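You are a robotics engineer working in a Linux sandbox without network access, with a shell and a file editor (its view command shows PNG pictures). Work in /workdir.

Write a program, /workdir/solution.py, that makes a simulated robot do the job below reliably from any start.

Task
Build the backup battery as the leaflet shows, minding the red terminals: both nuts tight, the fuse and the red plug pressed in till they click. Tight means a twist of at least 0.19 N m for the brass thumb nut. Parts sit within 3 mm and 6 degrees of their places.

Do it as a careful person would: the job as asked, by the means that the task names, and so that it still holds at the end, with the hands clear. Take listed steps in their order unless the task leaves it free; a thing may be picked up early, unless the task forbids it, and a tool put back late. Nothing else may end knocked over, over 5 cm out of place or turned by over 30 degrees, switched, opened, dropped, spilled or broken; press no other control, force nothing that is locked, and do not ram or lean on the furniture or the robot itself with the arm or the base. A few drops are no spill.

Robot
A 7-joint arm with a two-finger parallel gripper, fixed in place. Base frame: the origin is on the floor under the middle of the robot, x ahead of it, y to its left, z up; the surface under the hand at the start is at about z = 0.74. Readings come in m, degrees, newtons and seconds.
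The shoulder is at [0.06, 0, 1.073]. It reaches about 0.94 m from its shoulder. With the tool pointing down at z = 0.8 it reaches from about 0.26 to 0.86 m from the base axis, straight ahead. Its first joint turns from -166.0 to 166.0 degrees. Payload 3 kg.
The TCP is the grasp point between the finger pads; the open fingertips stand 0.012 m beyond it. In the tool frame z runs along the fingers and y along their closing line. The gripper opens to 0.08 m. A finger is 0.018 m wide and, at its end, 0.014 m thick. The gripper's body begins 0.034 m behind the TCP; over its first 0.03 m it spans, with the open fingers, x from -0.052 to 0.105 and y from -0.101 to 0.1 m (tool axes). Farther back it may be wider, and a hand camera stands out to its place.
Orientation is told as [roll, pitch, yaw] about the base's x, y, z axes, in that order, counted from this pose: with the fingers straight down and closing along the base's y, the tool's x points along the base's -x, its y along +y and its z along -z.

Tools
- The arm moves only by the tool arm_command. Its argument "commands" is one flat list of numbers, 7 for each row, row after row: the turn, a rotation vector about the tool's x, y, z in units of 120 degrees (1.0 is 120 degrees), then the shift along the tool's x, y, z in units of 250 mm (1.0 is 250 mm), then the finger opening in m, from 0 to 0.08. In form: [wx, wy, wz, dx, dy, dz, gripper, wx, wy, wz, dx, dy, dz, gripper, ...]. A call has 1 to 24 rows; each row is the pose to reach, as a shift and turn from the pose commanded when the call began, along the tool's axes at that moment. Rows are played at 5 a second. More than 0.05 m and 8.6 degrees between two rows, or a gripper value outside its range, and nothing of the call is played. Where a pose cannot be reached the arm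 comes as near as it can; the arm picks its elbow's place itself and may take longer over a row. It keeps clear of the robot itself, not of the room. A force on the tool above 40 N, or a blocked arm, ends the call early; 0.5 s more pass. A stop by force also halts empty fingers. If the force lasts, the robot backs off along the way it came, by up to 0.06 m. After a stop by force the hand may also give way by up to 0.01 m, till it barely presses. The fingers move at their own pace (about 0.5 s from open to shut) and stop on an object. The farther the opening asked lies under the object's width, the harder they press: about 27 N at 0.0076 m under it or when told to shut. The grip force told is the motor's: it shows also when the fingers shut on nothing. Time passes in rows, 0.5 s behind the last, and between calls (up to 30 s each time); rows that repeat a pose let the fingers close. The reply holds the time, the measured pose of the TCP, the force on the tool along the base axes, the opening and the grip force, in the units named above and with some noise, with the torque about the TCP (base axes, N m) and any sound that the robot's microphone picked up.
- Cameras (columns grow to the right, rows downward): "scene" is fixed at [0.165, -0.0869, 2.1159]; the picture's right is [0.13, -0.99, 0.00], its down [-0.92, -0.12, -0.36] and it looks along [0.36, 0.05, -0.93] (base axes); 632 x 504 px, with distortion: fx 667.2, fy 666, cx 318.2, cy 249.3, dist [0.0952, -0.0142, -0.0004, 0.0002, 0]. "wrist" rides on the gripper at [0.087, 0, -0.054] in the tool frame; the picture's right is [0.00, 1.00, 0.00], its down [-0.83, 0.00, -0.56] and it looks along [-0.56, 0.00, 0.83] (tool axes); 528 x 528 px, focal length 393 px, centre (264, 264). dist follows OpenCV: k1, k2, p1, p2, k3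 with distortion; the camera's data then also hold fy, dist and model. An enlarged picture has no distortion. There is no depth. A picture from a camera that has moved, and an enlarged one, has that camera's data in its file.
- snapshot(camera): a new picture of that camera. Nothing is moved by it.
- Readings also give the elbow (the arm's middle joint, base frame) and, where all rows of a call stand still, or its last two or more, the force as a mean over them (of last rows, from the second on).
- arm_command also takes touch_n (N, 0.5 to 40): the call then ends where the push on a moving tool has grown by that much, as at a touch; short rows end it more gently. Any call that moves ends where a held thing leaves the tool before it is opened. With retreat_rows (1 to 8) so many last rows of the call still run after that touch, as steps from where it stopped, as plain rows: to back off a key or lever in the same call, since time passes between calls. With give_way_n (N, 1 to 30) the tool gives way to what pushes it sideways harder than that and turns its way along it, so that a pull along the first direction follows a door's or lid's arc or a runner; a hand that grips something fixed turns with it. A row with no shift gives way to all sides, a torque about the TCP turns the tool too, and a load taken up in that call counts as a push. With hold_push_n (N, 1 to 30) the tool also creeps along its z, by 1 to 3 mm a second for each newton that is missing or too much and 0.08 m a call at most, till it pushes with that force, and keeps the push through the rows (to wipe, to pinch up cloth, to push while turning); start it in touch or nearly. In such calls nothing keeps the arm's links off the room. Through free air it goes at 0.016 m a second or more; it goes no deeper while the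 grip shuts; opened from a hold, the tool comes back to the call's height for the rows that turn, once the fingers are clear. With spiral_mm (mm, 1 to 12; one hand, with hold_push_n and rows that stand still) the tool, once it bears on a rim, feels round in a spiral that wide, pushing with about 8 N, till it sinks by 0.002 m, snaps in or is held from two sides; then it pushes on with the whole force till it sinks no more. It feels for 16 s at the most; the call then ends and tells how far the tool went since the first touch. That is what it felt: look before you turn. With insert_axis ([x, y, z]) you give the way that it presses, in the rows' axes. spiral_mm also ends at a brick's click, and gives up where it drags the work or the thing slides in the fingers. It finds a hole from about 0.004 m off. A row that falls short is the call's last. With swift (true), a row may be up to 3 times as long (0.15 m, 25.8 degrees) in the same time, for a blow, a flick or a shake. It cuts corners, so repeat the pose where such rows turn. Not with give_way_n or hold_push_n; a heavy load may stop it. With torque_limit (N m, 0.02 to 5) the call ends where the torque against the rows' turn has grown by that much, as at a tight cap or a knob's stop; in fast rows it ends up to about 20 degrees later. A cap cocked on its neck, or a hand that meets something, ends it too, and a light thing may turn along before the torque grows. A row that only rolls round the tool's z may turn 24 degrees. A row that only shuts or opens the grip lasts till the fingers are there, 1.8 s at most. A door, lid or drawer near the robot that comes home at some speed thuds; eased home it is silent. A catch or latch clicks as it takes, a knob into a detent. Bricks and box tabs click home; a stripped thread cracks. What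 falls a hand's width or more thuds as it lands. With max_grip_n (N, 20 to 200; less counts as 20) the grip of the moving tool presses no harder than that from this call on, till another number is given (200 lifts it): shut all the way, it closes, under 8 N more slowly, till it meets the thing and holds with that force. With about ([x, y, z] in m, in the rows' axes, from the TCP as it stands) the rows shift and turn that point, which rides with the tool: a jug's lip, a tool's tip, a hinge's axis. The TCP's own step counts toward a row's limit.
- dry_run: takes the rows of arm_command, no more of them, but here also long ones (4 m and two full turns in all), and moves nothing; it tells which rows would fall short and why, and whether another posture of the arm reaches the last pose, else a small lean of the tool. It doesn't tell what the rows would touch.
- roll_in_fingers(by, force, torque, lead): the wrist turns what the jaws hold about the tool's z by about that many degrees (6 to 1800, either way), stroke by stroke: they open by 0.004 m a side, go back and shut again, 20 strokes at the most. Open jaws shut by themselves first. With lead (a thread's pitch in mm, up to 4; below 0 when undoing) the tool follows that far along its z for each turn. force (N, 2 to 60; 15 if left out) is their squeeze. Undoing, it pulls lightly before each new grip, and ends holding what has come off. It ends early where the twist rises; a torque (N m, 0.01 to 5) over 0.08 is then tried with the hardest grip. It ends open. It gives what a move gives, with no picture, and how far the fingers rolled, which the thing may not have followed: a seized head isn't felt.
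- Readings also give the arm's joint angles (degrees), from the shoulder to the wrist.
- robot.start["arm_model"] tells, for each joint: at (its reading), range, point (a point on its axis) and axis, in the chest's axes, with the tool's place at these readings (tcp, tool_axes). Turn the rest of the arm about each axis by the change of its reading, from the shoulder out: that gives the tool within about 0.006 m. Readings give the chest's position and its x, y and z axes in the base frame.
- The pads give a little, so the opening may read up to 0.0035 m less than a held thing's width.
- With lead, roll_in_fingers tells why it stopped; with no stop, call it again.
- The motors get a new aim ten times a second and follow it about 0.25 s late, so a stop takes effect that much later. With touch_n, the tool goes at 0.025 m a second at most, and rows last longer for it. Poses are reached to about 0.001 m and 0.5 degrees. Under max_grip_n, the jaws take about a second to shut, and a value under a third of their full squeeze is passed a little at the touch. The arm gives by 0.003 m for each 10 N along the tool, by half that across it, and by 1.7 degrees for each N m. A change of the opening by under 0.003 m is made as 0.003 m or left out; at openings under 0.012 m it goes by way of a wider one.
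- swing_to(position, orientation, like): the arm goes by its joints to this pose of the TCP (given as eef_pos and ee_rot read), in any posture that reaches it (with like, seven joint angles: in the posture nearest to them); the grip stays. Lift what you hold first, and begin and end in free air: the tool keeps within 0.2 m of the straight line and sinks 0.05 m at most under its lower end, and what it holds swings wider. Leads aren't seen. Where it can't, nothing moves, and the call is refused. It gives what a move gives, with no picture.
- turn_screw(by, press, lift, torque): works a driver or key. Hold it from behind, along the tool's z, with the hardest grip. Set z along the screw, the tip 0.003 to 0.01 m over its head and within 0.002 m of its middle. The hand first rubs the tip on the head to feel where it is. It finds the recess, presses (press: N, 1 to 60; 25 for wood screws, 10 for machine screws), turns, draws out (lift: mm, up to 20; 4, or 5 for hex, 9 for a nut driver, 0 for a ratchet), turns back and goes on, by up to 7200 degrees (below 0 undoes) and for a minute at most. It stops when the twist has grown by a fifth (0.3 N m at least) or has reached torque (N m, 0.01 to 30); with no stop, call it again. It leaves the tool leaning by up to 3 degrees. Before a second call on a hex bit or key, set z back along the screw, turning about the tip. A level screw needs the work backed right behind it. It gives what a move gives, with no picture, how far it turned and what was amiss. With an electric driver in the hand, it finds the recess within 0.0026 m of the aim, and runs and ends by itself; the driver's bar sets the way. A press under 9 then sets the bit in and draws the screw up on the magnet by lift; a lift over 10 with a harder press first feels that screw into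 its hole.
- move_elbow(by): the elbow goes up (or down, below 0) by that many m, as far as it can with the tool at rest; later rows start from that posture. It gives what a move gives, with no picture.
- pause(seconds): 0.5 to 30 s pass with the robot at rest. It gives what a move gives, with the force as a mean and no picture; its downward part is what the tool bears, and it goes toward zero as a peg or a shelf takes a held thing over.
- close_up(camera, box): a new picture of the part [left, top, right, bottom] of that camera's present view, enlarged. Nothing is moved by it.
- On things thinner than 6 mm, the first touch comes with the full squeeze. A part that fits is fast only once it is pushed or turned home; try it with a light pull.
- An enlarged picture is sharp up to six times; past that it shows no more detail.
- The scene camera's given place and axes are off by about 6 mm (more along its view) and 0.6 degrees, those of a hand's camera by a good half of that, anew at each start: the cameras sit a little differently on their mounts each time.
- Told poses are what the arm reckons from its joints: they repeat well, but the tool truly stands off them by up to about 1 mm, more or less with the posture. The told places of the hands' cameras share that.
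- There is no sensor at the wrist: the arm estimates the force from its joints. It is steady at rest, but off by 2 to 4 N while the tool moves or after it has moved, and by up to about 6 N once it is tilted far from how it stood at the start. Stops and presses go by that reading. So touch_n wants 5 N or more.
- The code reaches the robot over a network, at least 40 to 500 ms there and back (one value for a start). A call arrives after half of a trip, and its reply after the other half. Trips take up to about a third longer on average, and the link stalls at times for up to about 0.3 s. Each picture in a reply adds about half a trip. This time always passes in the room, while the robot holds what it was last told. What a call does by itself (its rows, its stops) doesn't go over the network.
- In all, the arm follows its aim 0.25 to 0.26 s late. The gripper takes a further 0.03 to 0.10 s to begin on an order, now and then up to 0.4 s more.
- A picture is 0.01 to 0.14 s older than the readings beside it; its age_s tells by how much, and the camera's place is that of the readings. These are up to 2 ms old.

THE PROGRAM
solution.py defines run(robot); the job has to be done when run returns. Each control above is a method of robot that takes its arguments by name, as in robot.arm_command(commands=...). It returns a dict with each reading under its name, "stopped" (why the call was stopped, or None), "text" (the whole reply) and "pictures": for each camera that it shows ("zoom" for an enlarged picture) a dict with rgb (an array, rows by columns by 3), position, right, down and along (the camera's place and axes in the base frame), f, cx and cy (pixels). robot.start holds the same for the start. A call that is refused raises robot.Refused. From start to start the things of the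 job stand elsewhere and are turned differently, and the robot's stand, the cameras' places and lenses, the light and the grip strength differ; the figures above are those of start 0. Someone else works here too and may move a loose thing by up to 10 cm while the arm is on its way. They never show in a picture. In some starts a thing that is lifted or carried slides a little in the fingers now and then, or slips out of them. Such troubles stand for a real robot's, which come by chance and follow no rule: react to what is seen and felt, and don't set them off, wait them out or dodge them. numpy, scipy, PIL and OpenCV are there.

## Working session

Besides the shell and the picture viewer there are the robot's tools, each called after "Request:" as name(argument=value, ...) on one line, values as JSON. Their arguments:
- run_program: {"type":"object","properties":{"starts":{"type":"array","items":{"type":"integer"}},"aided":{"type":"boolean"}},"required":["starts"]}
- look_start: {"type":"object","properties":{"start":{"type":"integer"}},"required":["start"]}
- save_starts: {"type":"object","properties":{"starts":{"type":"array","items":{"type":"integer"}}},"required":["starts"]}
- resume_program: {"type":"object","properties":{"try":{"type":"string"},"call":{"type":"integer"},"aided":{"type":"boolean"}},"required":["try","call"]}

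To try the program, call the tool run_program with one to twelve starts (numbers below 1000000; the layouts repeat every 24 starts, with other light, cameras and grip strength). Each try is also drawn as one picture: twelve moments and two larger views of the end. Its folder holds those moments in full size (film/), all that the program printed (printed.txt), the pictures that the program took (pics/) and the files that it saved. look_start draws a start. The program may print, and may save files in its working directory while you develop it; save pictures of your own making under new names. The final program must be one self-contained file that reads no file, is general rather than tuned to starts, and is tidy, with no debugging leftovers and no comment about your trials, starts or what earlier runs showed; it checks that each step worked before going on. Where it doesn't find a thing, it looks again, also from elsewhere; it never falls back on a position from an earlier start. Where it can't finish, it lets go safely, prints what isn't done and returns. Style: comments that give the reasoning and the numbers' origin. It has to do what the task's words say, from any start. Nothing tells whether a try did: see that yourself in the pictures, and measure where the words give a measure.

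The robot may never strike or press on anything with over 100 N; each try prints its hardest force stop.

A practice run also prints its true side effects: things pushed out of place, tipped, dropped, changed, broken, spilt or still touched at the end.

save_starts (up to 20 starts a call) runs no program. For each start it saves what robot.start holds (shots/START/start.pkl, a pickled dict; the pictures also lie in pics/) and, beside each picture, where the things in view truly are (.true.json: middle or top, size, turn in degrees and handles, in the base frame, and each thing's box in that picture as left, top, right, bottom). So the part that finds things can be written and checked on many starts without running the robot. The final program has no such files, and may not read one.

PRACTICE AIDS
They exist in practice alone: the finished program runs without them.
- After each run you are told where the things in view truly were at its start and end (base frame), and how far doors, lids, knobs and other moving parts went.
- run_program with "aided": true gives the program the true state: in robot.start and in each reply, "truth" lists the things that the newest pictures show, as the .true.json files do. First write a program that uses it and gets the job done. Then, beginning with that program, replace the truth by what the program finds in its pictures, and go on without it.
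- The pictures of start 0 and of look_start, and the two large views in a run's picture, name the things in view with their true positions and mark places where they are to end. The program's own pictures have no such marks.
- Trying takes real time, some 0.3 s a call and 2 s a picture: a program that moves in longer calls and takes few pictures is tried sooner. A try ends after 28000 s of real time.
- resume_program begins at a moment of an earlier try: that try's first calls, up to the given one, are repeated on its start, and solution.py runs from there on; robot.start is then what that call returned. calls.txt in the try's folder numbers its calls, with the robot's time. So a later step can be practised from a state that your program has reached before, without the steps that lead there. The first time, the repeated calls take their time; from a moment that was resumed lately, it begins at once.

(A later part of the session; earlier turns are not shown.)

```bash
cd /workdir; ls; wc -l src/*.py solution.py
```

```text
build.py
exp
mont.py
pics
runs
shots
solution.py
src
src_v1
src_v2
start0
tmp
    97 src/a_geom.py
    77 src/b_kin.py
    27 src/c0_colours.py
   197 src/c1_shape.py
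    68 src/c2_parts.py
   229 src/d_view.py
   179 src/e_search.py
   110 src/f_hand.py
    80 src/g_arm.py
   360 src/h_bench.py
   157 src/i_plan.py
   327 src/j_job.py
  2037 solution.py
  3945 total
```

```bash
cd /workdir; cat src/j_job.py
```

```text
# ---------------------------------------------------------------- the job

class Job:
    TRIES = 14  # grips and setbacks for one part
    # Where a part is aimed at, try after try (mm): the seats leave 0.5 to 1 mm a side, and chamfers as much again.
    AIMS = [(0, 0), (0, 0), (0.9, 0), (-0.9, 0), (0, 1.1), (0, -1.1)]

    def __init__(self, robot):
        self.arm = Arm(robot)
        self.bench = Bench(self.arm)
        self.planner = Planner(self.bench)
        self.done = 0  # the number of the last seat whose step is finished

    # ---- taking and leaving

    def take(self, part, grip):
        """Hover over the part, look, go down, grip it and lift it."""
        arm, bench = self.arm, self.bench
        G, width = grip.poses[0], grip.widths[0]
        tool, station = part.T @ G, Station(bench, part, part.T, grip)
        arm.set_jaws(max(width + 14 * MM, 0.05))
        bench.travel(pose(p=way_up(tool) * HOVER) @ tool, station.postures[0])
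        bench.inspect(part)
        tool = part.T @ G
        if np.isinf(Station(bench, part, part.T, grip, room=0.5 * MM).costs[0]) or gap(arm.T, tool)[1] > 20:
            raise Setback(f"the {part.name} lies otherwise than it seemed")
        way = way_up(tool)
        openings = [ajar(width) + extra * MM for extra in (0, 3, 6, 10)]
        gaps = [clearance(tool, hand(o), bench.obstacles(part)[1:], way * HOVER, 3 * MM)[0] for o in openings]
        arm.set_jaws(max(o for o, g in zip(openings, gaps) if g >= gaps[0] - 0.1 * MM))
        bench.go(pose(p=way * 0.04) @ tool)
        if not (arm.feel(pose(p=way * 0.006) @ tool) and arm.feel(tool)):
            arm.move(pose(p=way * HOVER) @ tool)
            raise Setback(f"the fingers met something on the way to the {part.name}")
        arm.set_jaws(0)
        if not max(0.5 * MM, width - 5 * MM) < arm.opening < width + 2 * MM:
            arm.set_jaws(ajar(max(width, arm.opening)))
            arm.move(pose(p=way * HOVER) @ tool)
            raise Setback(f"the grip on the {part.name} failed")
        bench.hold(part, inv(G), width)
        arm.feel(shift(z=0.02) @ tool)
        bench.check_hold()
        bench.go(pose(p=way * HOVER) @ tool)
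        bench.sight_load(bench.look(bench.load().corners, wide=False))

    def let_go(self):
        arm, bench = self.arm, self.bench
        bench.check_hold()
        part = bench.release()
        arm.set_jaws(ajar(bench.width))
        tool, way = arm.aim, way_up(arm.aim)
        arm.feel(pose(p=way * 0.025) @ tool)
        bench.go(pose(p=way * HOVER) @ tool)
        return part

    def carry_to(self, station):
        """Bring the load over the station and see that, as it is held by then, the hand has room there."""
        bench = self.bench
        bench.travel(shift(z=station.rise) @ station.T @ inv(bench.in_hand), station.postures[0])
        views = bench.look(np.vstack([bench.load().corners, bench.held.at(station.T).corners]))
        bench.sight_load(views)
        bench.check_around(views[0])
        if not self.planner.recheck(station):
            raise Setback(f"the {bench.held.name} has shifted in the fingers")
        return views

    def put_down(self, station):
        self.carry_to(station)
        tool = station.T @ inv(self.bench.in_hand)
        self.bench.go(shift(z=0.035) @ tool)
        if self.arm.feel(shift(z=0.004) @ tool):
            self.arm.feel(tool)
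        self.let_go()

    # ---- putting a part in

    def insert(self, station):
        """Lower the load into its seat and let go. Returns the part, or None if it won't go in."""
        arm, bench, seat = self.arm, self.bench, station.seat

        def goal(up, x=0.0, y=0.0):
            return nearest_twin(seat.name, seat_pose(seat, bench.built) @ shift(x, y, up), station.T)

        def tool(*place):
            return goal(*place) @ inv(bench.in_hand)

        def lower(*places):
            """Tells whether the tool came within 2.5 mm of the last place's height."""
            arm.feel(*(tool(*place) for place in places))
            bench.check_hold()
            return (arm.T - tool(*places[-1]))[2, 3] < 2.5 * MM

        def sight():
            views = bench.look(np.vstack([bench.load().corners, bench.held.at(goal(seat.gate)).corners]))
            bench.sight_load(views)
            bench.sight_battery(views, seat.on)

        if bench.sight_battery(self.carry_to(station), seat.on) < 0.2:
            bench.recover(bench.built[0])
            raise Setback("the battery isn't where it was")
        past = (PILLAR_TOP - FLOOR - 10) * MM
        by_pillar = [(past + 0.06, seat.aside), (past, seat.aside), (past - 0.03, seat.aside / 3)]
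        arm.snapped = False
        if lower(*by_pillar * bool(seat.aside), (seat.gate + 0.012,)):
            for x, y in np.array(self.AIMS) * MM:
                sight()
                for _ in range(4):  # the arm lands better after a move than it corrects at rest
                    lower((seat.gate + 0.005, x, y))
                    lower((seat.gate + 0.0015, x, y))
                    if np.linalg.norm((bench.load().T - goal(0, x, y))[:2, 3]) < 0.3 * MM:
                        break
                if (lower((max(seat.gate - 0.005, seat.stop), x, y))
                        and (seat.gate < 0.02 or lower((seat.stop + 0.005,))) and lower((seat.stop,))):
                    if seat.gate < 0.02:  # a small part may have swivelled in the fingers instead of going in
                        bench.sight_load(bench.look(bench.load().corners, wide=False))
                    if self.sits(bench.load(), seat, seat.stop):
                        return self.let_go()
                bench.go(shift(z=max(0, (goal(seat.gate + 0.008) - bench.load().T)[2, 3])) @ arm.T)
        bench.go(shift(z=(goal(station.rise + seat.stop) - bench.load().T)[2, 3]) @ arm.T)

    def sits(self, part, seat, stop=0.0):
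        """Whether the part is in its seat, or at most stop over it, well within the task's 3 mm and 6 degrees."""
        local = inv(seat_pose(seat, self.bench.built)) @ part.T
        skew = angle_between(local[:3, 2], UP) if part.name == "nut" else gap(np.eye(4), nearest_twin(part.name, local, np.eye(4)))[1]
        return np.linalg.norm(local[:2, 3]) < 2.6 * MM and -3 * MM < local[2, 3] < stop + 2.6 * MM and skew < 4.5

    def verify(self, part, seat, stop=0.0):
        """See that the part sits, from where the hand is or else from other sides."""
        bench, views, left = self.bench, [], part.T
        for attempt in range(3):
            if attempt:
                bench.vantage(part.middle, 0.22, views)
            views = bench.look(part.corners)
            part.T = left
            edges = adjust([part], views, bench.things, (2, 1), (2, 2, 2, 1.5, 1.5, 2))
            bench.sight_battery(views, seat.on)
            edges = adjust([part], views, bench.things, (1, 0.5), (1, 1, 1, 1, 1, 1))
            bench.paint(views, part)
            if edges > 0.4 and (bench.shows(part, views) or 0) > 0.1 and self.sits(part, seat, stop):
                part.T = nearest_twin(part.name, part.T, seat_pose(seat, bench.built))
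                return True
        part.T = left
        return False

    def place(self, seat):
        """Get a part into the seat, by way of the table where no one grip does for both ends of the way."""
        bench, planner = self.bench, self.planner
        station, regrip = None, False
        for _ in range(self.TRIES):
            try:
                if not bench.held:
                    parts = [part for part in bench.named(seat.name) if part not in bench.built]
                    if not parts:
                        views = bench.sweep()
                        bench.paint(views)
                        bench.take_stock(views)
                        continue
                    part, grip, station = planner.plan(parts, seat)
                    self.take(part, grip)
                    regrip = False
                regrip |= bench.load_edges < 0.3  # there is no telling how it is held
                station = not regrip and station and planner.recheck(station) or planner.replan(seat, regrip)
                if not station.seat:
                    self.put_down(station)
                    continue
                part = self.insert(station)
                regrip = True
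                if not part:
                    raise Setback("it won't go in")
                if self.verify(part, seat, seat.stop):
                    bench.built.append(part)
                    return part
                bench.recover(part)
                raise Setback("it doesn't sit right")
            except Setback as setback:
                print(f"{seat.label}: {setback}")
                station = None
        raise Setback(f"{seat.label} isn't in its place")

    # ---- making a part fast

    def hover_over(self, part, turns, height):
        """Go over the part with the tool upright, where it can roll through the turns (degrees from
        the frame's y to the closing line) at this height over the part's foot. Returns the tool's axes at 0."""
        bench, kin = self.bench, self.arm.kin
        choices = []
        for half in (0, 180):
            R = rz(heading(bench.built[0].T[:3, 0]) + half) @ DOWN
            tools = np.array([pose(rz(a) @ R, part.T[:3, 3] + (height + up) * UP) for up in (0.04, 0) for a in turns])
            q = kin.postures(tools[0])[0][0]
            postures, reached = kin.solve(tools, q)
            room = clearance(tools, hand(0.03), bench.obstacles(*bench.built)).min()
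            if reached.all() and room > 2 * MM:
                choices.append((min(kin.room(postures).min(), 30) + room / MM - np.abs(q - self.arm.q).max() / 30, R, q))
        if not choices:
            raise Setback(f"the hand can't stand upright over the {part.name}")
        _, R, q = max(choices, key=lambda choice: choice[0])
        bench.travel(pose(rz(turns[0]) @ R, part.T[:3, 3] + (height + 0.04) * UP), q)
        return R

    def screw(self, nut, seat):
        """Run the nut down and tighten it. The strokes keep within 35 degrees of the frame's y, where the
        fingers clear the sockets, and their tips stay 8 mm over the nut's foot, above the terminals' caps."""
        arm, bench = self.arm, self.bench
        free, high, low = 30 * MM, (8 + TIP) * MM, (3 + TIP) * MM

        def tool(angle, height):
            return pose(rz(angle) @ R, nut.T[:3, 3] + height * UP)

        def sight():
            """Follow the nut, and the battery that the strokes drag along. Returns the way left to go."""
            views, before = bench.look(nut.corners, wide=False), nut.T
            if adjust([nut], views, bench.things, (3, 1.5, 0.8, 0.5), (0.5, 0.5, 0.01, 1.5, 1.5, 3)) < 0.35:
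                nut.T = before
                raise Setback("the nut can't be made out")
            after, nut.T = nut.T, before
            bench.shift_battery(shift(*(after - before)[:2, 3]) @ bench.built[0].T)
            nut.T = after
            return (nut.T - seat_pose(seat, bench.built))[2, 3]

        arm.set_jaws(free)
        R = self.hover_over(nut, (35, -35), high)
        bench.sight_battery(bench.look(nut.corners))
        left, stalls = sight(), 0
        if not (arm.feel(tool(35, high + 0.012)) and arm.feel(tool(35, high))):
            raise Setback("the fingers met something on the way to the nut")
        while left > 0.6 * MM:
            for _ in range(min(6, int(left / MM / LEAD * 360 / 70) + 1)):
                # Rows of 23 degrees, and a rest at each end because the arm lags behind the jaws.
                bench.go(tool(35, high))
                if stalls:  # the thread hasn't caught: bear on it with some 5 N
                    arm.set_jaws(0)
                    arm.move(tool(35, high - 1.5 * MM))
                if not arm.roll([0, 0, 23, 46, 70, 70, 70, 70, 46, 23, 0], [0] * 7 + [free] * 4):
                    raise Setback(f"a stroke was stopped: {arm.state['stopped']}")
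                nut.T = shift(z=-LEAD * MM * 70 / 360) @ nut.T
            before, left = left, sight()
            stalls = stalls + 1 if before - left < 0.35 * MM else 0
            if stalls and left < 1.6 * MM:
                break
            if stalls > 2:
                raise Setback("the nut doesn't run down")
        # The pads hold best with the whole knurl between them; that low, they have to keep to the side
        # away from the cap. The twist is felt to about 0.1 N m only, so it has to pass 0.22 N m in four of
        # five strokes, and each of them goes on while the pads slip, which they do at about 0.3 N m.
        start, tight = 30 * (seat.T[0, 3] < 0), []
        while sum(tight[-5:]) < 4:
            if len(tight) == 32:
                raise Setback("the nut doesn't get tight")
            bench.go(tool(start, high))
            if len(tight) % 4 == 0:
                sight()
            arm.feel(tool(start, low))
            arm.set_jaws(0)
            tight.append(not arm.roll(range(5, 31, 5), torque_limit=0.22))
            if tight[-1]:
                arm.roll(np.linspace(0, gap(arm.T, tool(start - 30, low))[1], 5)[1:])
            arm.set_jaws(free)
        arm.feel(shift(z=0.025) @ arm.aim)

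    def press(self, part):
        """Press with the shut fingertips, 1.5 mm (5 N) more at a time, till the catch is heard. Catches take
        25 N at the most, so one that has borne 31 N in silence was home already."""
        arm = self.arm
        top = part.shape.corners[:, 2].max() + TIP * MM
        arm.set_jaws(0)
        tool = pose(self.hover_over(part, (0,), top), part.T[:3, 3] + top * UP)
        arm.feel(shift(z=0.012) @ tool)
        arm.feel(shift(z=0.003) @ tool)
        unloaded = arm.state["wrist_force"][2]
        for depth in np.arange(0, 20, 1.5) * MM:
            if not arm.move(shift(z=-depth) @ tool) or arm.snapped or arm.state["wrist_force"][2] - unloaded > 31:
                break
        part.T = shift(z=(arm.T - tool)[2, 3]) @ part.T
        self.bench.go(shift(z=0.05) @ tool)
        arm.set_jaws(0.05)

    def fasten(self, part, seat):
        for _ in range(3):
            try:
                if part.name == "nut":
                    self.screw(part, seat)
                elif not self.arm.snapped:
                    self.press(part)
                if self.verify(part, seat):
                    return
                self.arm.snapped = False
            except Setback as setback:
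                print(f"{seat.label}: {setback}")
                self.arm.set_jaws(0.032)
                self.arm.move(shift(z=0.04) @ self.arm.T)
        raise Setback(f"{seat.label} isn't fast")

    # ---- from first to last

    def build(self):
        self.bench.survey()
        for seat in SEATS[1:]:
            part = self.place(seat)
            if seat.stop:
                self.fasten(part, seat)
            self.done += 1

    def withdraw(self):
        """Put down what is still held, if need be by lowering it till it touches, and take the hand away."""
        arm, bench = self.arm, self.bench
        if bench.held:
            try:
                self.put_down(self.planner.replan(SEATS[self.done + 1], regrip=True))
            except Setback:
                if bench.held:
                    arm.feel(shift(z=-bench.load().lift) @ arm.T)
                    self.let_go()
        arm.move(*bench.loft(arm.T, arm.q, 0.28)[:2])


def run(robot):
    job = Job(robot)
    for stage in (job.build, job.withdraw):
        try:
            stage()
        except Setback as setback:
            print(f"Given up: {setback}.")
    missing = [seat.label for seat in SEATS[job.done + 1:]]
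    print(f"Not done: {', '.join(missing)}." if missing else "The battery is built.")
```

```bash
cd /workdir; cat src/g_arm.py src/h_bench.py
```

```text
# ---------------------------------------------------------------- moving the arm

class Setback(Exception):
    """Something went amiss that a new look and a new try may mend."""


class Arm:
    GUARD = 10  # N: clear of the 2 to 6 N by which the force is misjudged in motion

    def __init__(self, robot):
        self.robot, self.state, self.kin = robot, robot.start, Kinematics(robot.start)
        self.aim, self.asked = self.T, min(self.opening, 0.08)  # the pose and the opening last commanded
        self.tip = np.zeros(3)  # the point, in the tool's axes, whose place matters most
        self.snapped = False  # whether a catch has been heard to snap

    @property
    def T(self):
        return pose(Rotation.from_euler("xyz", self.state["ee_rot"], degrees=True).as_matrix() @ DOWN,
                    self.state["eef_pos"])

    @property
    def q(self):
        return np.array(self.state["joint angles"], float)

    @property
    def opening(self):
        return float(self.state["opening"])

    def call(self, control, aim, **arguments):
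        """Work one of the robot's controls. Tells whether it ran through without a stop."""
        try:
            self.state = getattr(self.robot, control)(**arguments)
        except self.robot.Refused as refusal:
            raise Setback(f"{control} was refused: {refusal}") from None
        self.aim = self.T if self.state["stopped"] else aim
        self.snapped |= any(word in str(self.state.get("heard")) for word in ("snap", "click"))
        return not self.state["stopped"]

    def play(self, origin, poses, jaws=None, **options):
        """One row for each pose, with an opening if given; origin stands for the pose last commanded."""
        jaws = [self.asked] * len(poses) if jaws is None else jaws
        for first in range(0, len(poses), 24):
            local, openings = inv(origin) @ np.array(poses[first:first + 24]), jaws[first:first + 24]
            rows = np.column_stack([np.degrees(rotvec_of(local[:, :3, :3])) / 120, local[:, :3, 3] / 0.25, openings])
            origin, self.asked = origin @ local[-1], openings[-1]
            if not self.call("arm_command", origin, commands=rows.ravel().tolist(), **options):
                return False
        return True

    def roll(self, angles, jaws=None, **options):
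        """Rows that only turn about the tool's z, by these angles from where it is."""
        return self.play(self.aim, [self.aim @ pose(rz(angle)) for angle in angles], jaws, **options)

    def move(self, *goals, step=0.03, **options):
        """Straight from goal to goal, at step (m) a row. The arm stays up to 1 mm off its aim, partly
        by chance and partly for good, so each move takes out 0.6 of what the last one left at the tip."""
        distance, angle = gap(self.aim, self.T)
        origin = self.T
        if distance < 3 * MM and angle < 0.6:
            origin = shift(*0.6 * (apply(self.T, self.tip) - apply(self.aim, self.tip))) @ self.aim
        poses = [origin]
        for goal in goals:
            start = poses[-1]
            distance, angle = gap(start, goal)
            n = int(max(distance / step, angle / 7)) + 1
            poses += [between(start, goal, (k + 1) / n) for k in range(n)]
        return self.play(origin, poses[1:], **options)

    def feel(self, *goals, force=GUARD):
        """Like move, but slowly, and ending at a touch."""
        return self.move(*goals, step=0.01, touch_n=force)

    def swing(self, T, q):
        return self.call("swing_to", T, position=T[:3, 3].tolist(), like=q.tolist(),
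                         orientation=Rotation.from_matrix(T[:3, :3] @ DOWN).as_euler("xyz", degrees=True).tolist())

    def set_jaws(self, opening):
        self.roll([0] * 3, [min(opening, 0.08)] * 3)


# ---------------------------------------------------------------- what stands where

class Bench:
    """The things on the table, kept up to date from the hand camera, and the ways between them."""

    def __init__(self, arm):
        self.arm, self.optics, self.rng = arm, Optics(), np.random.default_rng(0)
        self.things = []  # all but the held one
        self.built = []  # those of them that make up the battery so far, the frame first
        self.held = self.in_hand = None
        self.width = 0.0  # of the held part between the pads
        self.load_edges = 1.0  # the share of its edges that were last found
        self.trusted = []  # things that seemed gone since the last grip, but were found in their places
        pictures = arm.robot.start["pictures"]
        self.lens = View(pictures["wrist"], self.optics)
        self.camera = inv(arm.T) @ self.lens.told
        # The fixed camera is aimed at the work, so it tells in which direction to look.
        eye, along = (np.array(pictures["scene"][key], float) for key in ("position", "along"))
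        self.ahead = pose(rz(heading(eye + along * (TABLE - eye[2]) / along[2])))
        self.places = apply(self.ahead, np.stack(np.meshgrid(
            np.arange(0.15, 1.1, 0.007), np.arange(-0.7, 0.7, 0.007), [TABLE], indexing="ij"), -1)[:, :, 0])
        self.margin = None  # how far inside the table's edge the places lie

    def named(self, name):
        return [thing for thing in self.things if thing.name == name]

    def obstacles(self, *ignored):
        return [TABLE_TOP] + [thing for thing in self.things if thing not in ignored]

    def distance_to(self, thing):
        """From each of the places to the thing's footprint."""
        sides = ConvexHull(thing.corners[:, :2]).equations
        return (self.places[..., :2] @ sides[:, :2].T + sides[:, 2]).max(-1)

    def load(self):
        return self.held.at(self.arm.T @ self.in_hand)

    def carried(self):
        return hand(self.arm.opening) + ([self.held.at(self.in_hand)] if self.held else [])

    # ---- getting about

    def loft(self, T, q, floor):
        """The way up from T till nothing hangs lower than floor over the table: straight up as far as
        the arm reaches, then drawn in toward the robot. Returns two poses and the last one's posture."""
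        rise = max(0, TABLE + floor - min(apply(T, thing.corners)[:, 2].min() for thing in self.carried()))
        straight = pose(p=np.linspace(rise, 0, 12)[:, None] * UP) @ T
        drawn = pose(p=rise * UP - np.arange(0, 0.3, 0.02)[:, None] * unit(T[:3, 3] * (1, 1, 0))) @ T
        first = straight[self.arm.kin.solve(straight, q)[1].argmax()]
        postures, reached = self.arm.kin.solve(drawn, q, relax=0.2)
        return first, drawn[reached.argmax()], postures[reached.argmax()]

    def clear_between(self, *poses):
        poses = np.array(poses)
        return clearance(poses[:-1], self.carried(), self.obstacles(), np.diff(poses[:, :3, 3], axis=0)).min() > 0

    def travel(self, T, q):
        """Up, across by the joints, and down to T: as low as leaves 25 mm of room all the way."""
        arm = self.arm
        distance, angle = gap(arm.T, T)
        if distance < 0.06 and angle < 15 and np.abs(arm.q - q).max() < 40 and self.clear_between(arm.T, T):
            return self.go(T)
        for floor, detour in ((0.13, 0), (0.19, 0), (0.25, 0), (0.25, 0.1), (0.3, 0.15)):
            (a0, a1, qa), (b0, b1, qb) = self.loft(arm.T, arm.q, floor), self.loft(T, q, floor)
            stops = [(b1, qb)]
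            if detour:
                half = arm.kin.forward((qa + qb) / 2)[0][0]
                half[:3, 3] = unit(half[:3, 3] * (1, 1, 0)) * (0.62 - detour) + UP * max(a1[2, 3], b1[2, 3])
                postures, reached = arm.kin.solve(half, (qa + qb) / 2)
                stops = [(half, postures[0])] * int(reached[0]) + stops
            corners = [qa] + [posture for _, posture in stops]
            way = arm.kin.forward(np.concatenate([np.linspace(*leg, 30) for leg in itertools.pairwise(corners)]))[0]
            if clearance(way, self.carried(), self.obstacles()).min() < 25 * MM or not self.clear_between(b1, b0, T):
                continue
            if gap(arm.T, a1)[0] > 5 * MM:
                self.go(a0, a1)
            try:
                swung = all(arm.swing(*stop) for stop in stops)
            except Setback:
                continue
            self.check_hold()
            if swung:
                return self.go(b0, T)
        raise Setback("no free way")

    def go(self, *goals):
        done = self.arm.move(*goals)
        self.check_hold()
        if not done:
            raise Setback(f"stopped on the way: {self.arm.state['stopped']}")

    def check_hold(self):
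        """Fingers that have closed up have lost their part. It is looked for once it lies still."""
        if self.held and self.arm.opening < max(0.5 * MM, 0.3 * self.width):
            part = self.release()
            part.T = shift(z=-part.lift) @ part.T
            self.arm.set_jaws(0.06)
            self.recover(part)
            raise Setback(f"the {part.name} slipped out of the fingers")

    def hold(self, part, in_hand, width):
        self.things.remove(part)
        self.held, self.in_hand, self.width, self.load_edges = part, in_hand, width, 1.0
        self.trusted, part.views = [], []

    def release(self):
        """Count the held part among the things on the table again."""
        part, part.T = self.held, self.arm.T @ self.in_hand
        self.things.append(part)
        self.held, self.arm.tip = None, np.zeros(3)
        return part

    # ---- taking pictures

    def look(self, *details, wide=True):
        """A picture from where the hand is, and enlarged ones round each of the sets of points."""
        T, robot, side = self.arm.T, self.arm.robot, self.lens.size[0]
        cover = fingers(T, self.arm.opening) + ([self.load()] if self.held else [])
        pictures = [robot.snapshot(camera="wrist")["pictures"]["wrist"]] if wide else []
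        for points in details:
            uv = self.lens.pixels(apply(inv(T @ self.camera @ self.optics.mount), points)).clip(0, side)
            size = np.clip(np.ptp(uv, axis=0).max() * 1.1 + 30, side / 5, side)
            corner = np.clip((uv.min(0) + uv.max(0) - size) / 2, 0, side - size)
            if size < 0.8 * side or not pictures:
                box = np.r_[corner, corner + size].clip(0, side).tolist()
                pictures.append(robot.close_up(camera="wrist", box=box)["pictures"]["zoom"])
        return [View(picture, self.optics, cover) for picture in pictures]

    def vantage(self, point, distance, views=(), lowest=0.0):
        """Go where the camera has the point in plain sight, from another side than the views had."""
        R = np.array([rz(yaw) @ ry(lean) @ DOWN for yaw in range(0, 360, 20) for lean in (-12, 4, 20)] * 2)
        sight = self.camera[:3, :3] @ unit((0, -0.15, 1))  # above the picture's middle, clear of the fingers
        ranges = np.repeat((distance, distance + 0.07), len(R) // 2)
        eyes = point - R @ sight * ranges[:, None]
        poses = pose(R, eyes - R @ self.camera[:3, 3])
        q, usable = self.arm.kin.postures(poses)
        usable &= (clearance(poses, self.carried(), self.obstacles()) > 28 * MM) & (poses[:, 2, 3] > TABLE + lowest)
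        if not usable.any():
            raise Setback("no place to look from")
        others = [thing for thing in self.things if np.linalg.norm(thing.middle - point) > 15 * MM]
        cost = np.abs(q - self.arm.q).max(1) / 200 + 10 * ranges + 1000 * ~usable
        for k in np.nonzero(usable)[0]:
            cost[k] += 4 * hidden(point + 12 * MM * DIRECTIONS[:100:8], eyes[k], others).mean()
            cost[k] -= min([angle_between(eyes[k] - point, view.eye - point) for view in views] + [50]) / 25
        self.travel(poses[cost.argmin()], q[cost.argmin()])

    def sweep(self, aside=0):
        """Pictures of the whole working area, on two arcs well above the leaflet's top (1 m)."""
        views = []
        for radius, height, lean, order in ((0.5, 1.17, 14, 1), (0.68, 1.14, 8, -1)):
            for azimuth in range(-40, 41, 20)[::order]:
                T = self.ahead @ pose(rz(azimuth + aside)) @ pose(ry(lean) @ DOWN, (radius, 0, height))
                q, reached = self.arm.kin.postures(T)
                if reached[0]:
                    self.travel(T, q[0])
                    views += self.look()
        return views

    # ---- finding things

    def paint(self, views, *ignored):
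        for view in views:
            view.paint(thing for thing in self.things if thing not in ignored)

    def locate(self, thing, views, lead, rests, guesses=(), spreads=(3, 2, 1.2)):
        """Give the thing the best pose near the lead. Returns how well the colours (-1 to 1) and the
        edges (0 to 1) bear that out. The views have to be painted without it."""
        def fit(T):
            trial = thing.at(T)
            edges = settle(trial, views, [other for other in self.things if other is not thing], rests, spreads)
            score, area = (a[0] for a in agreement(thing.shape, trial.T[None], views))
            return edges * score, score / (area + 1e-9), edges, trial.T

        poses = list(guesses)
        for T in search(thing.shape, views, lead, self.rng, rests):
            if len(poses) < 4 and all(gap(T, other)[1] > 40 for other in poses):
                poses.append(T)
        best = max(map(fit, poses), key=lambda result: result[0])
        if thing.name in ("frame", "battery", "cell", "lid"):  # only small marks tell their ends apart
            turned = fit(best[3] @ pose(rz(180)))
            best = turned if turned[1] > best[1] and turned[2] > 0.85 * best[2] else best
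        _, colours, edges, thing.T = best
        return colours, edges

    def seek(self, thing, views, rests):
        """Look for the thing anywhere on the table or on the battery. The views have to be painted."""
        ceiling = np.where(self.margin > 0.02, 0.06, 0)
        if self.built:
            ceiling[self.distance_to(self.built[0]) < 0.01] = 0.2
        heights = np.arange(0.007, ceiling.max(), 0.014)
        finds = []
        for lead in leads(thing.shape, views, self.places[:, :, None] + heights[:, None] * UP, heights < ceiling[..., None])[:5]:
            thing.views = nearest_views(views, lead, 4)
            colours, edges = self.locate(thing, thing.views, lead, rests)
            if colours > 0.2 and edges > 0.25:
                finds.append((colours * edges, thing.T, thing.views))
                if colours > 0.5 and edges > 0.38:
                    break
        if finds:
            _, thing.T, thing.views = max(finds, key=lambda find: find[0])
            for view in views:
                view.add(thing)
        return bool(finds)

    def gather(self, views, *names):
        for name in names:
            thing = Thing(name, SHAPES[name], np.eye(4))
            if self.seek(thing, views, RESTS[name]):
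                self.things.append(thing)

    def survey(self):
        """Find everything. Large things come first, so that their pixels can't pass for small ones."""
        views = []
        for aside in (0, 10, -10):
            views += self.sweep(aside)
            self.optics.white = white_of(views)
            leaflets = find_leaflet(views)
            self.things = list(leaflets)
            self.paint(views)
            self.margin = table_margin(views, self.places)
            self.gather(views, "frame", *["cell"] * 4)
            self.built = self.named("frame")
            if self.built and leaflets:
                break
        if not self.built:
            raise Setback("the frame is nowhere to be seen")
        views += self.calibrate(views)
        self.things[:len(leaflets)] = find_leaflet(views) or leaflets
        self.paint(views)
        # The dividers hide each other and their rack, so all four are looked for as one.
        pieces = [Thing("rack", SHAPES["rack"], np.eye(4))] + [Thing("divider", SHAPES["divider"], T) for T in RACK_SLOTS]
        whole = Thing("rack", joined(pieces, np.eye(4)), np.eye(4))
        if self.seek(whole, views, STANDING):
            for piece in pieces:
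                piece.T, piece.views = whole.T @ piece.T, list(whole.views)
            self.things += pieces
        self.take_stock(views)

    def take_stock(self, views):
        """Look in the painted views for whatever isn't accounted for."""
        for name, count in STOCK.items():
            self.gather(views, *[name] * (count - len(self.named(name))))

    def calibrate(self, views):
        """Fit the camera's mount: only with the right one does the frame stand still from all sides."""
        frame, close = self.built[0], []
        for _ in range(5):
            self.vantage(frame.middle, 0.3, close, lowest=0.22)
            close += self.look()
        marks = [frame] + self.named("cell")
        for thing in marks:
            thing.T = rested(thing, RESTS[thing.name])[0]
        adjust(marks, close + views, self.things, (4, 2.5, 1.5, 1, 0.7), ON_TABLE, calibrate=True)
        frame.views = close
        return close

    # ---- keeping up to date

    def shows(self, thing, views):
        """How well the painted views' colours bear the thing out, -1 to 1; None if they hardly see it."""
        score, area = (a[0] for a in agreement(thing.shape, thing.T[None], views, rivals=0))
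        return score / area if area > 0.4 * np.median(thing.shape.patches[2].sum(1)) else None

    def recover(self, thing):
        """Find a thing that isn't where it was: look round its old place, then everywhere."""
        sought = self.built if thing in self.built else [thing]
        if thing in self.built:
            thing = Thing("battery", joined(self.built, self.built[0].T), self.built[0].T)
        old, views = thing.T, []
        for everywhere in (False, True):
            if everywhere:
                views = self.sweep()
            else:
                for _ in range(3):
                    self.vantage(apply(old, thing.shape.centre), 0.36, views, lowest=0.2)
                    views += self.look()
            self.paint(views, *sought)
            if self.seek(thing, views, RESTS.get(thing.name, STANDING)):
                if thing.name == "battery":
                    self.shift_battery(thing.T)
                return
        if thing.name != "battery":
            self.things.remove(thing)
        raise Setback(f"a {thing.name} is nowhere to be seen")

    def shift_battery(self, T):
        change = T @ inv(self.built[0].T)
        for thing in self.built:
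            thing.T = change @ thing.T

    def check_around(self, view, *ignored):
        """Someone may have moved things: whatever the view should show and doesn't is looked for."""
        self.paint([view])
        for thing in self.things:
            if thing.name != "leaflet" and thing not in self.built[1:] + self.trusted + list(ignored):
                fit, old = self.shows(thing, [view]), thing.middle
                if fit is not None and fit < 0:
                    self.trusted.append(thing)
                    self.recover(thing)
                    raise Setback(f"a {thing.name} lies {np.linalg.norm(thing.middle - old):.3f} m from where it was")

    def inspect(self, part):
        """Fit a loose part closely from where the hand hovers."""
        views, old = self.look(part.corners), part.T
        self.check_around(views[0], part)
        self.paint(views + part.views, part)
        settle(part, views, self.things, RESTS[part.name], (4, 2, 1))
        if (self.shows(part, views) or 0) < 0.15:
            part.T = old
            self.recover(part)
            raise Setback(f"the {part.name} isn't where it was")
        part.views = views + (part.views[:3] if gap(old, part.T)[0] < 4 * MM else [])
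        self.locate(part, part.views, part.middle, RESTS[part.name], [part.T], (2, 1.2, 0.7))
        part.T = nearest_twin(part.name, part.T, old)

    def sight_load(self, views):
        """Fit the held part in the fingers. The pads square it up, but it may slide and swivel on them:
        unless it shows as well as before and in the same place, it is sought from other poses too."""
        T, load = self.arm.T, views[0].cover[2]

        def fit(start, *coarse):
            trial = load.at(start)
            if coarse:
                adjust([trial], views, self.things, coarse, (1.5, 8, 2, 5, 0.8, 5), T[:3, :3])
            return adjust([trial], views, self.things, (1.5, 0.8, 0.5), (1, 2, 1.5, 1.5, 0.6, 1.5), T[:3, :3]), trial.T

        for view in views:
            view.cover.remove(load)
        self.paint(views)
        edges, found = fit(load.T)
        if edges < 0.93 * self.load_edges or gap(found, load.T)[0] > 1.5 * MM:
            fits = [fit(shift(z=-drop * MM) @ load.T) for drop in range(3, 19, 3)] + [fit(load.T, 3, 2)]
            fits += [fit(start, 3, 2) for start in search_held(load, views, T, self.rng)[:3]]
            best = max(fits, key=lambda result: result[0])
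            if best[0] > 1.06 * edges:
                edges, found = best
        self.load_edges, load.T = edges, found
        self.in_hand = inv(T) @ load.T
        self.arm.tip = self.in_hand[:3, 3]
        for view in views:
            view.cover.append(load)

    def sight_battery(self, views, closely=()):
        """Fit all that is built as one piece, then the parts with these numbers by themselves. The slack
        in height and tilt takes up the arm's own error in this posture, so that the fit is true as seen
        from the hand. Only where the edges don't bear out a small shift is a larger one tried."""
        frame, flat = self.built[0], rested(self.built[0], STANDING)[0]
        fits = []
        for spreads, slack in (((1.5, 0.8, 0.5), (0.1, 0.1, 0.4, 1, 1, 0.6)), ((5, 3, 1.5, 0.8, 0.5), ON_TABLE)):
            self.shift_battery(flat)
            fits.append((adjust(self.built, views, self.things, spreads, slack), frame.T))
            if fits[0][0] > 0.42:
                break
        edges, T = fits[-1] if fits[-1][0] > max(1.2 * fits[0][0], 0.35) else fits[0]
        self.shift_battery(T if edges > 0.2 else flat)
        for k in set(closely) - {0}:
            adjust([self.built[k]], views, self.things, (1, 0.6, 0.4), (0.3, 0.3, 0.7, 0.6, 0.6, 0.3))
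        return edges
```

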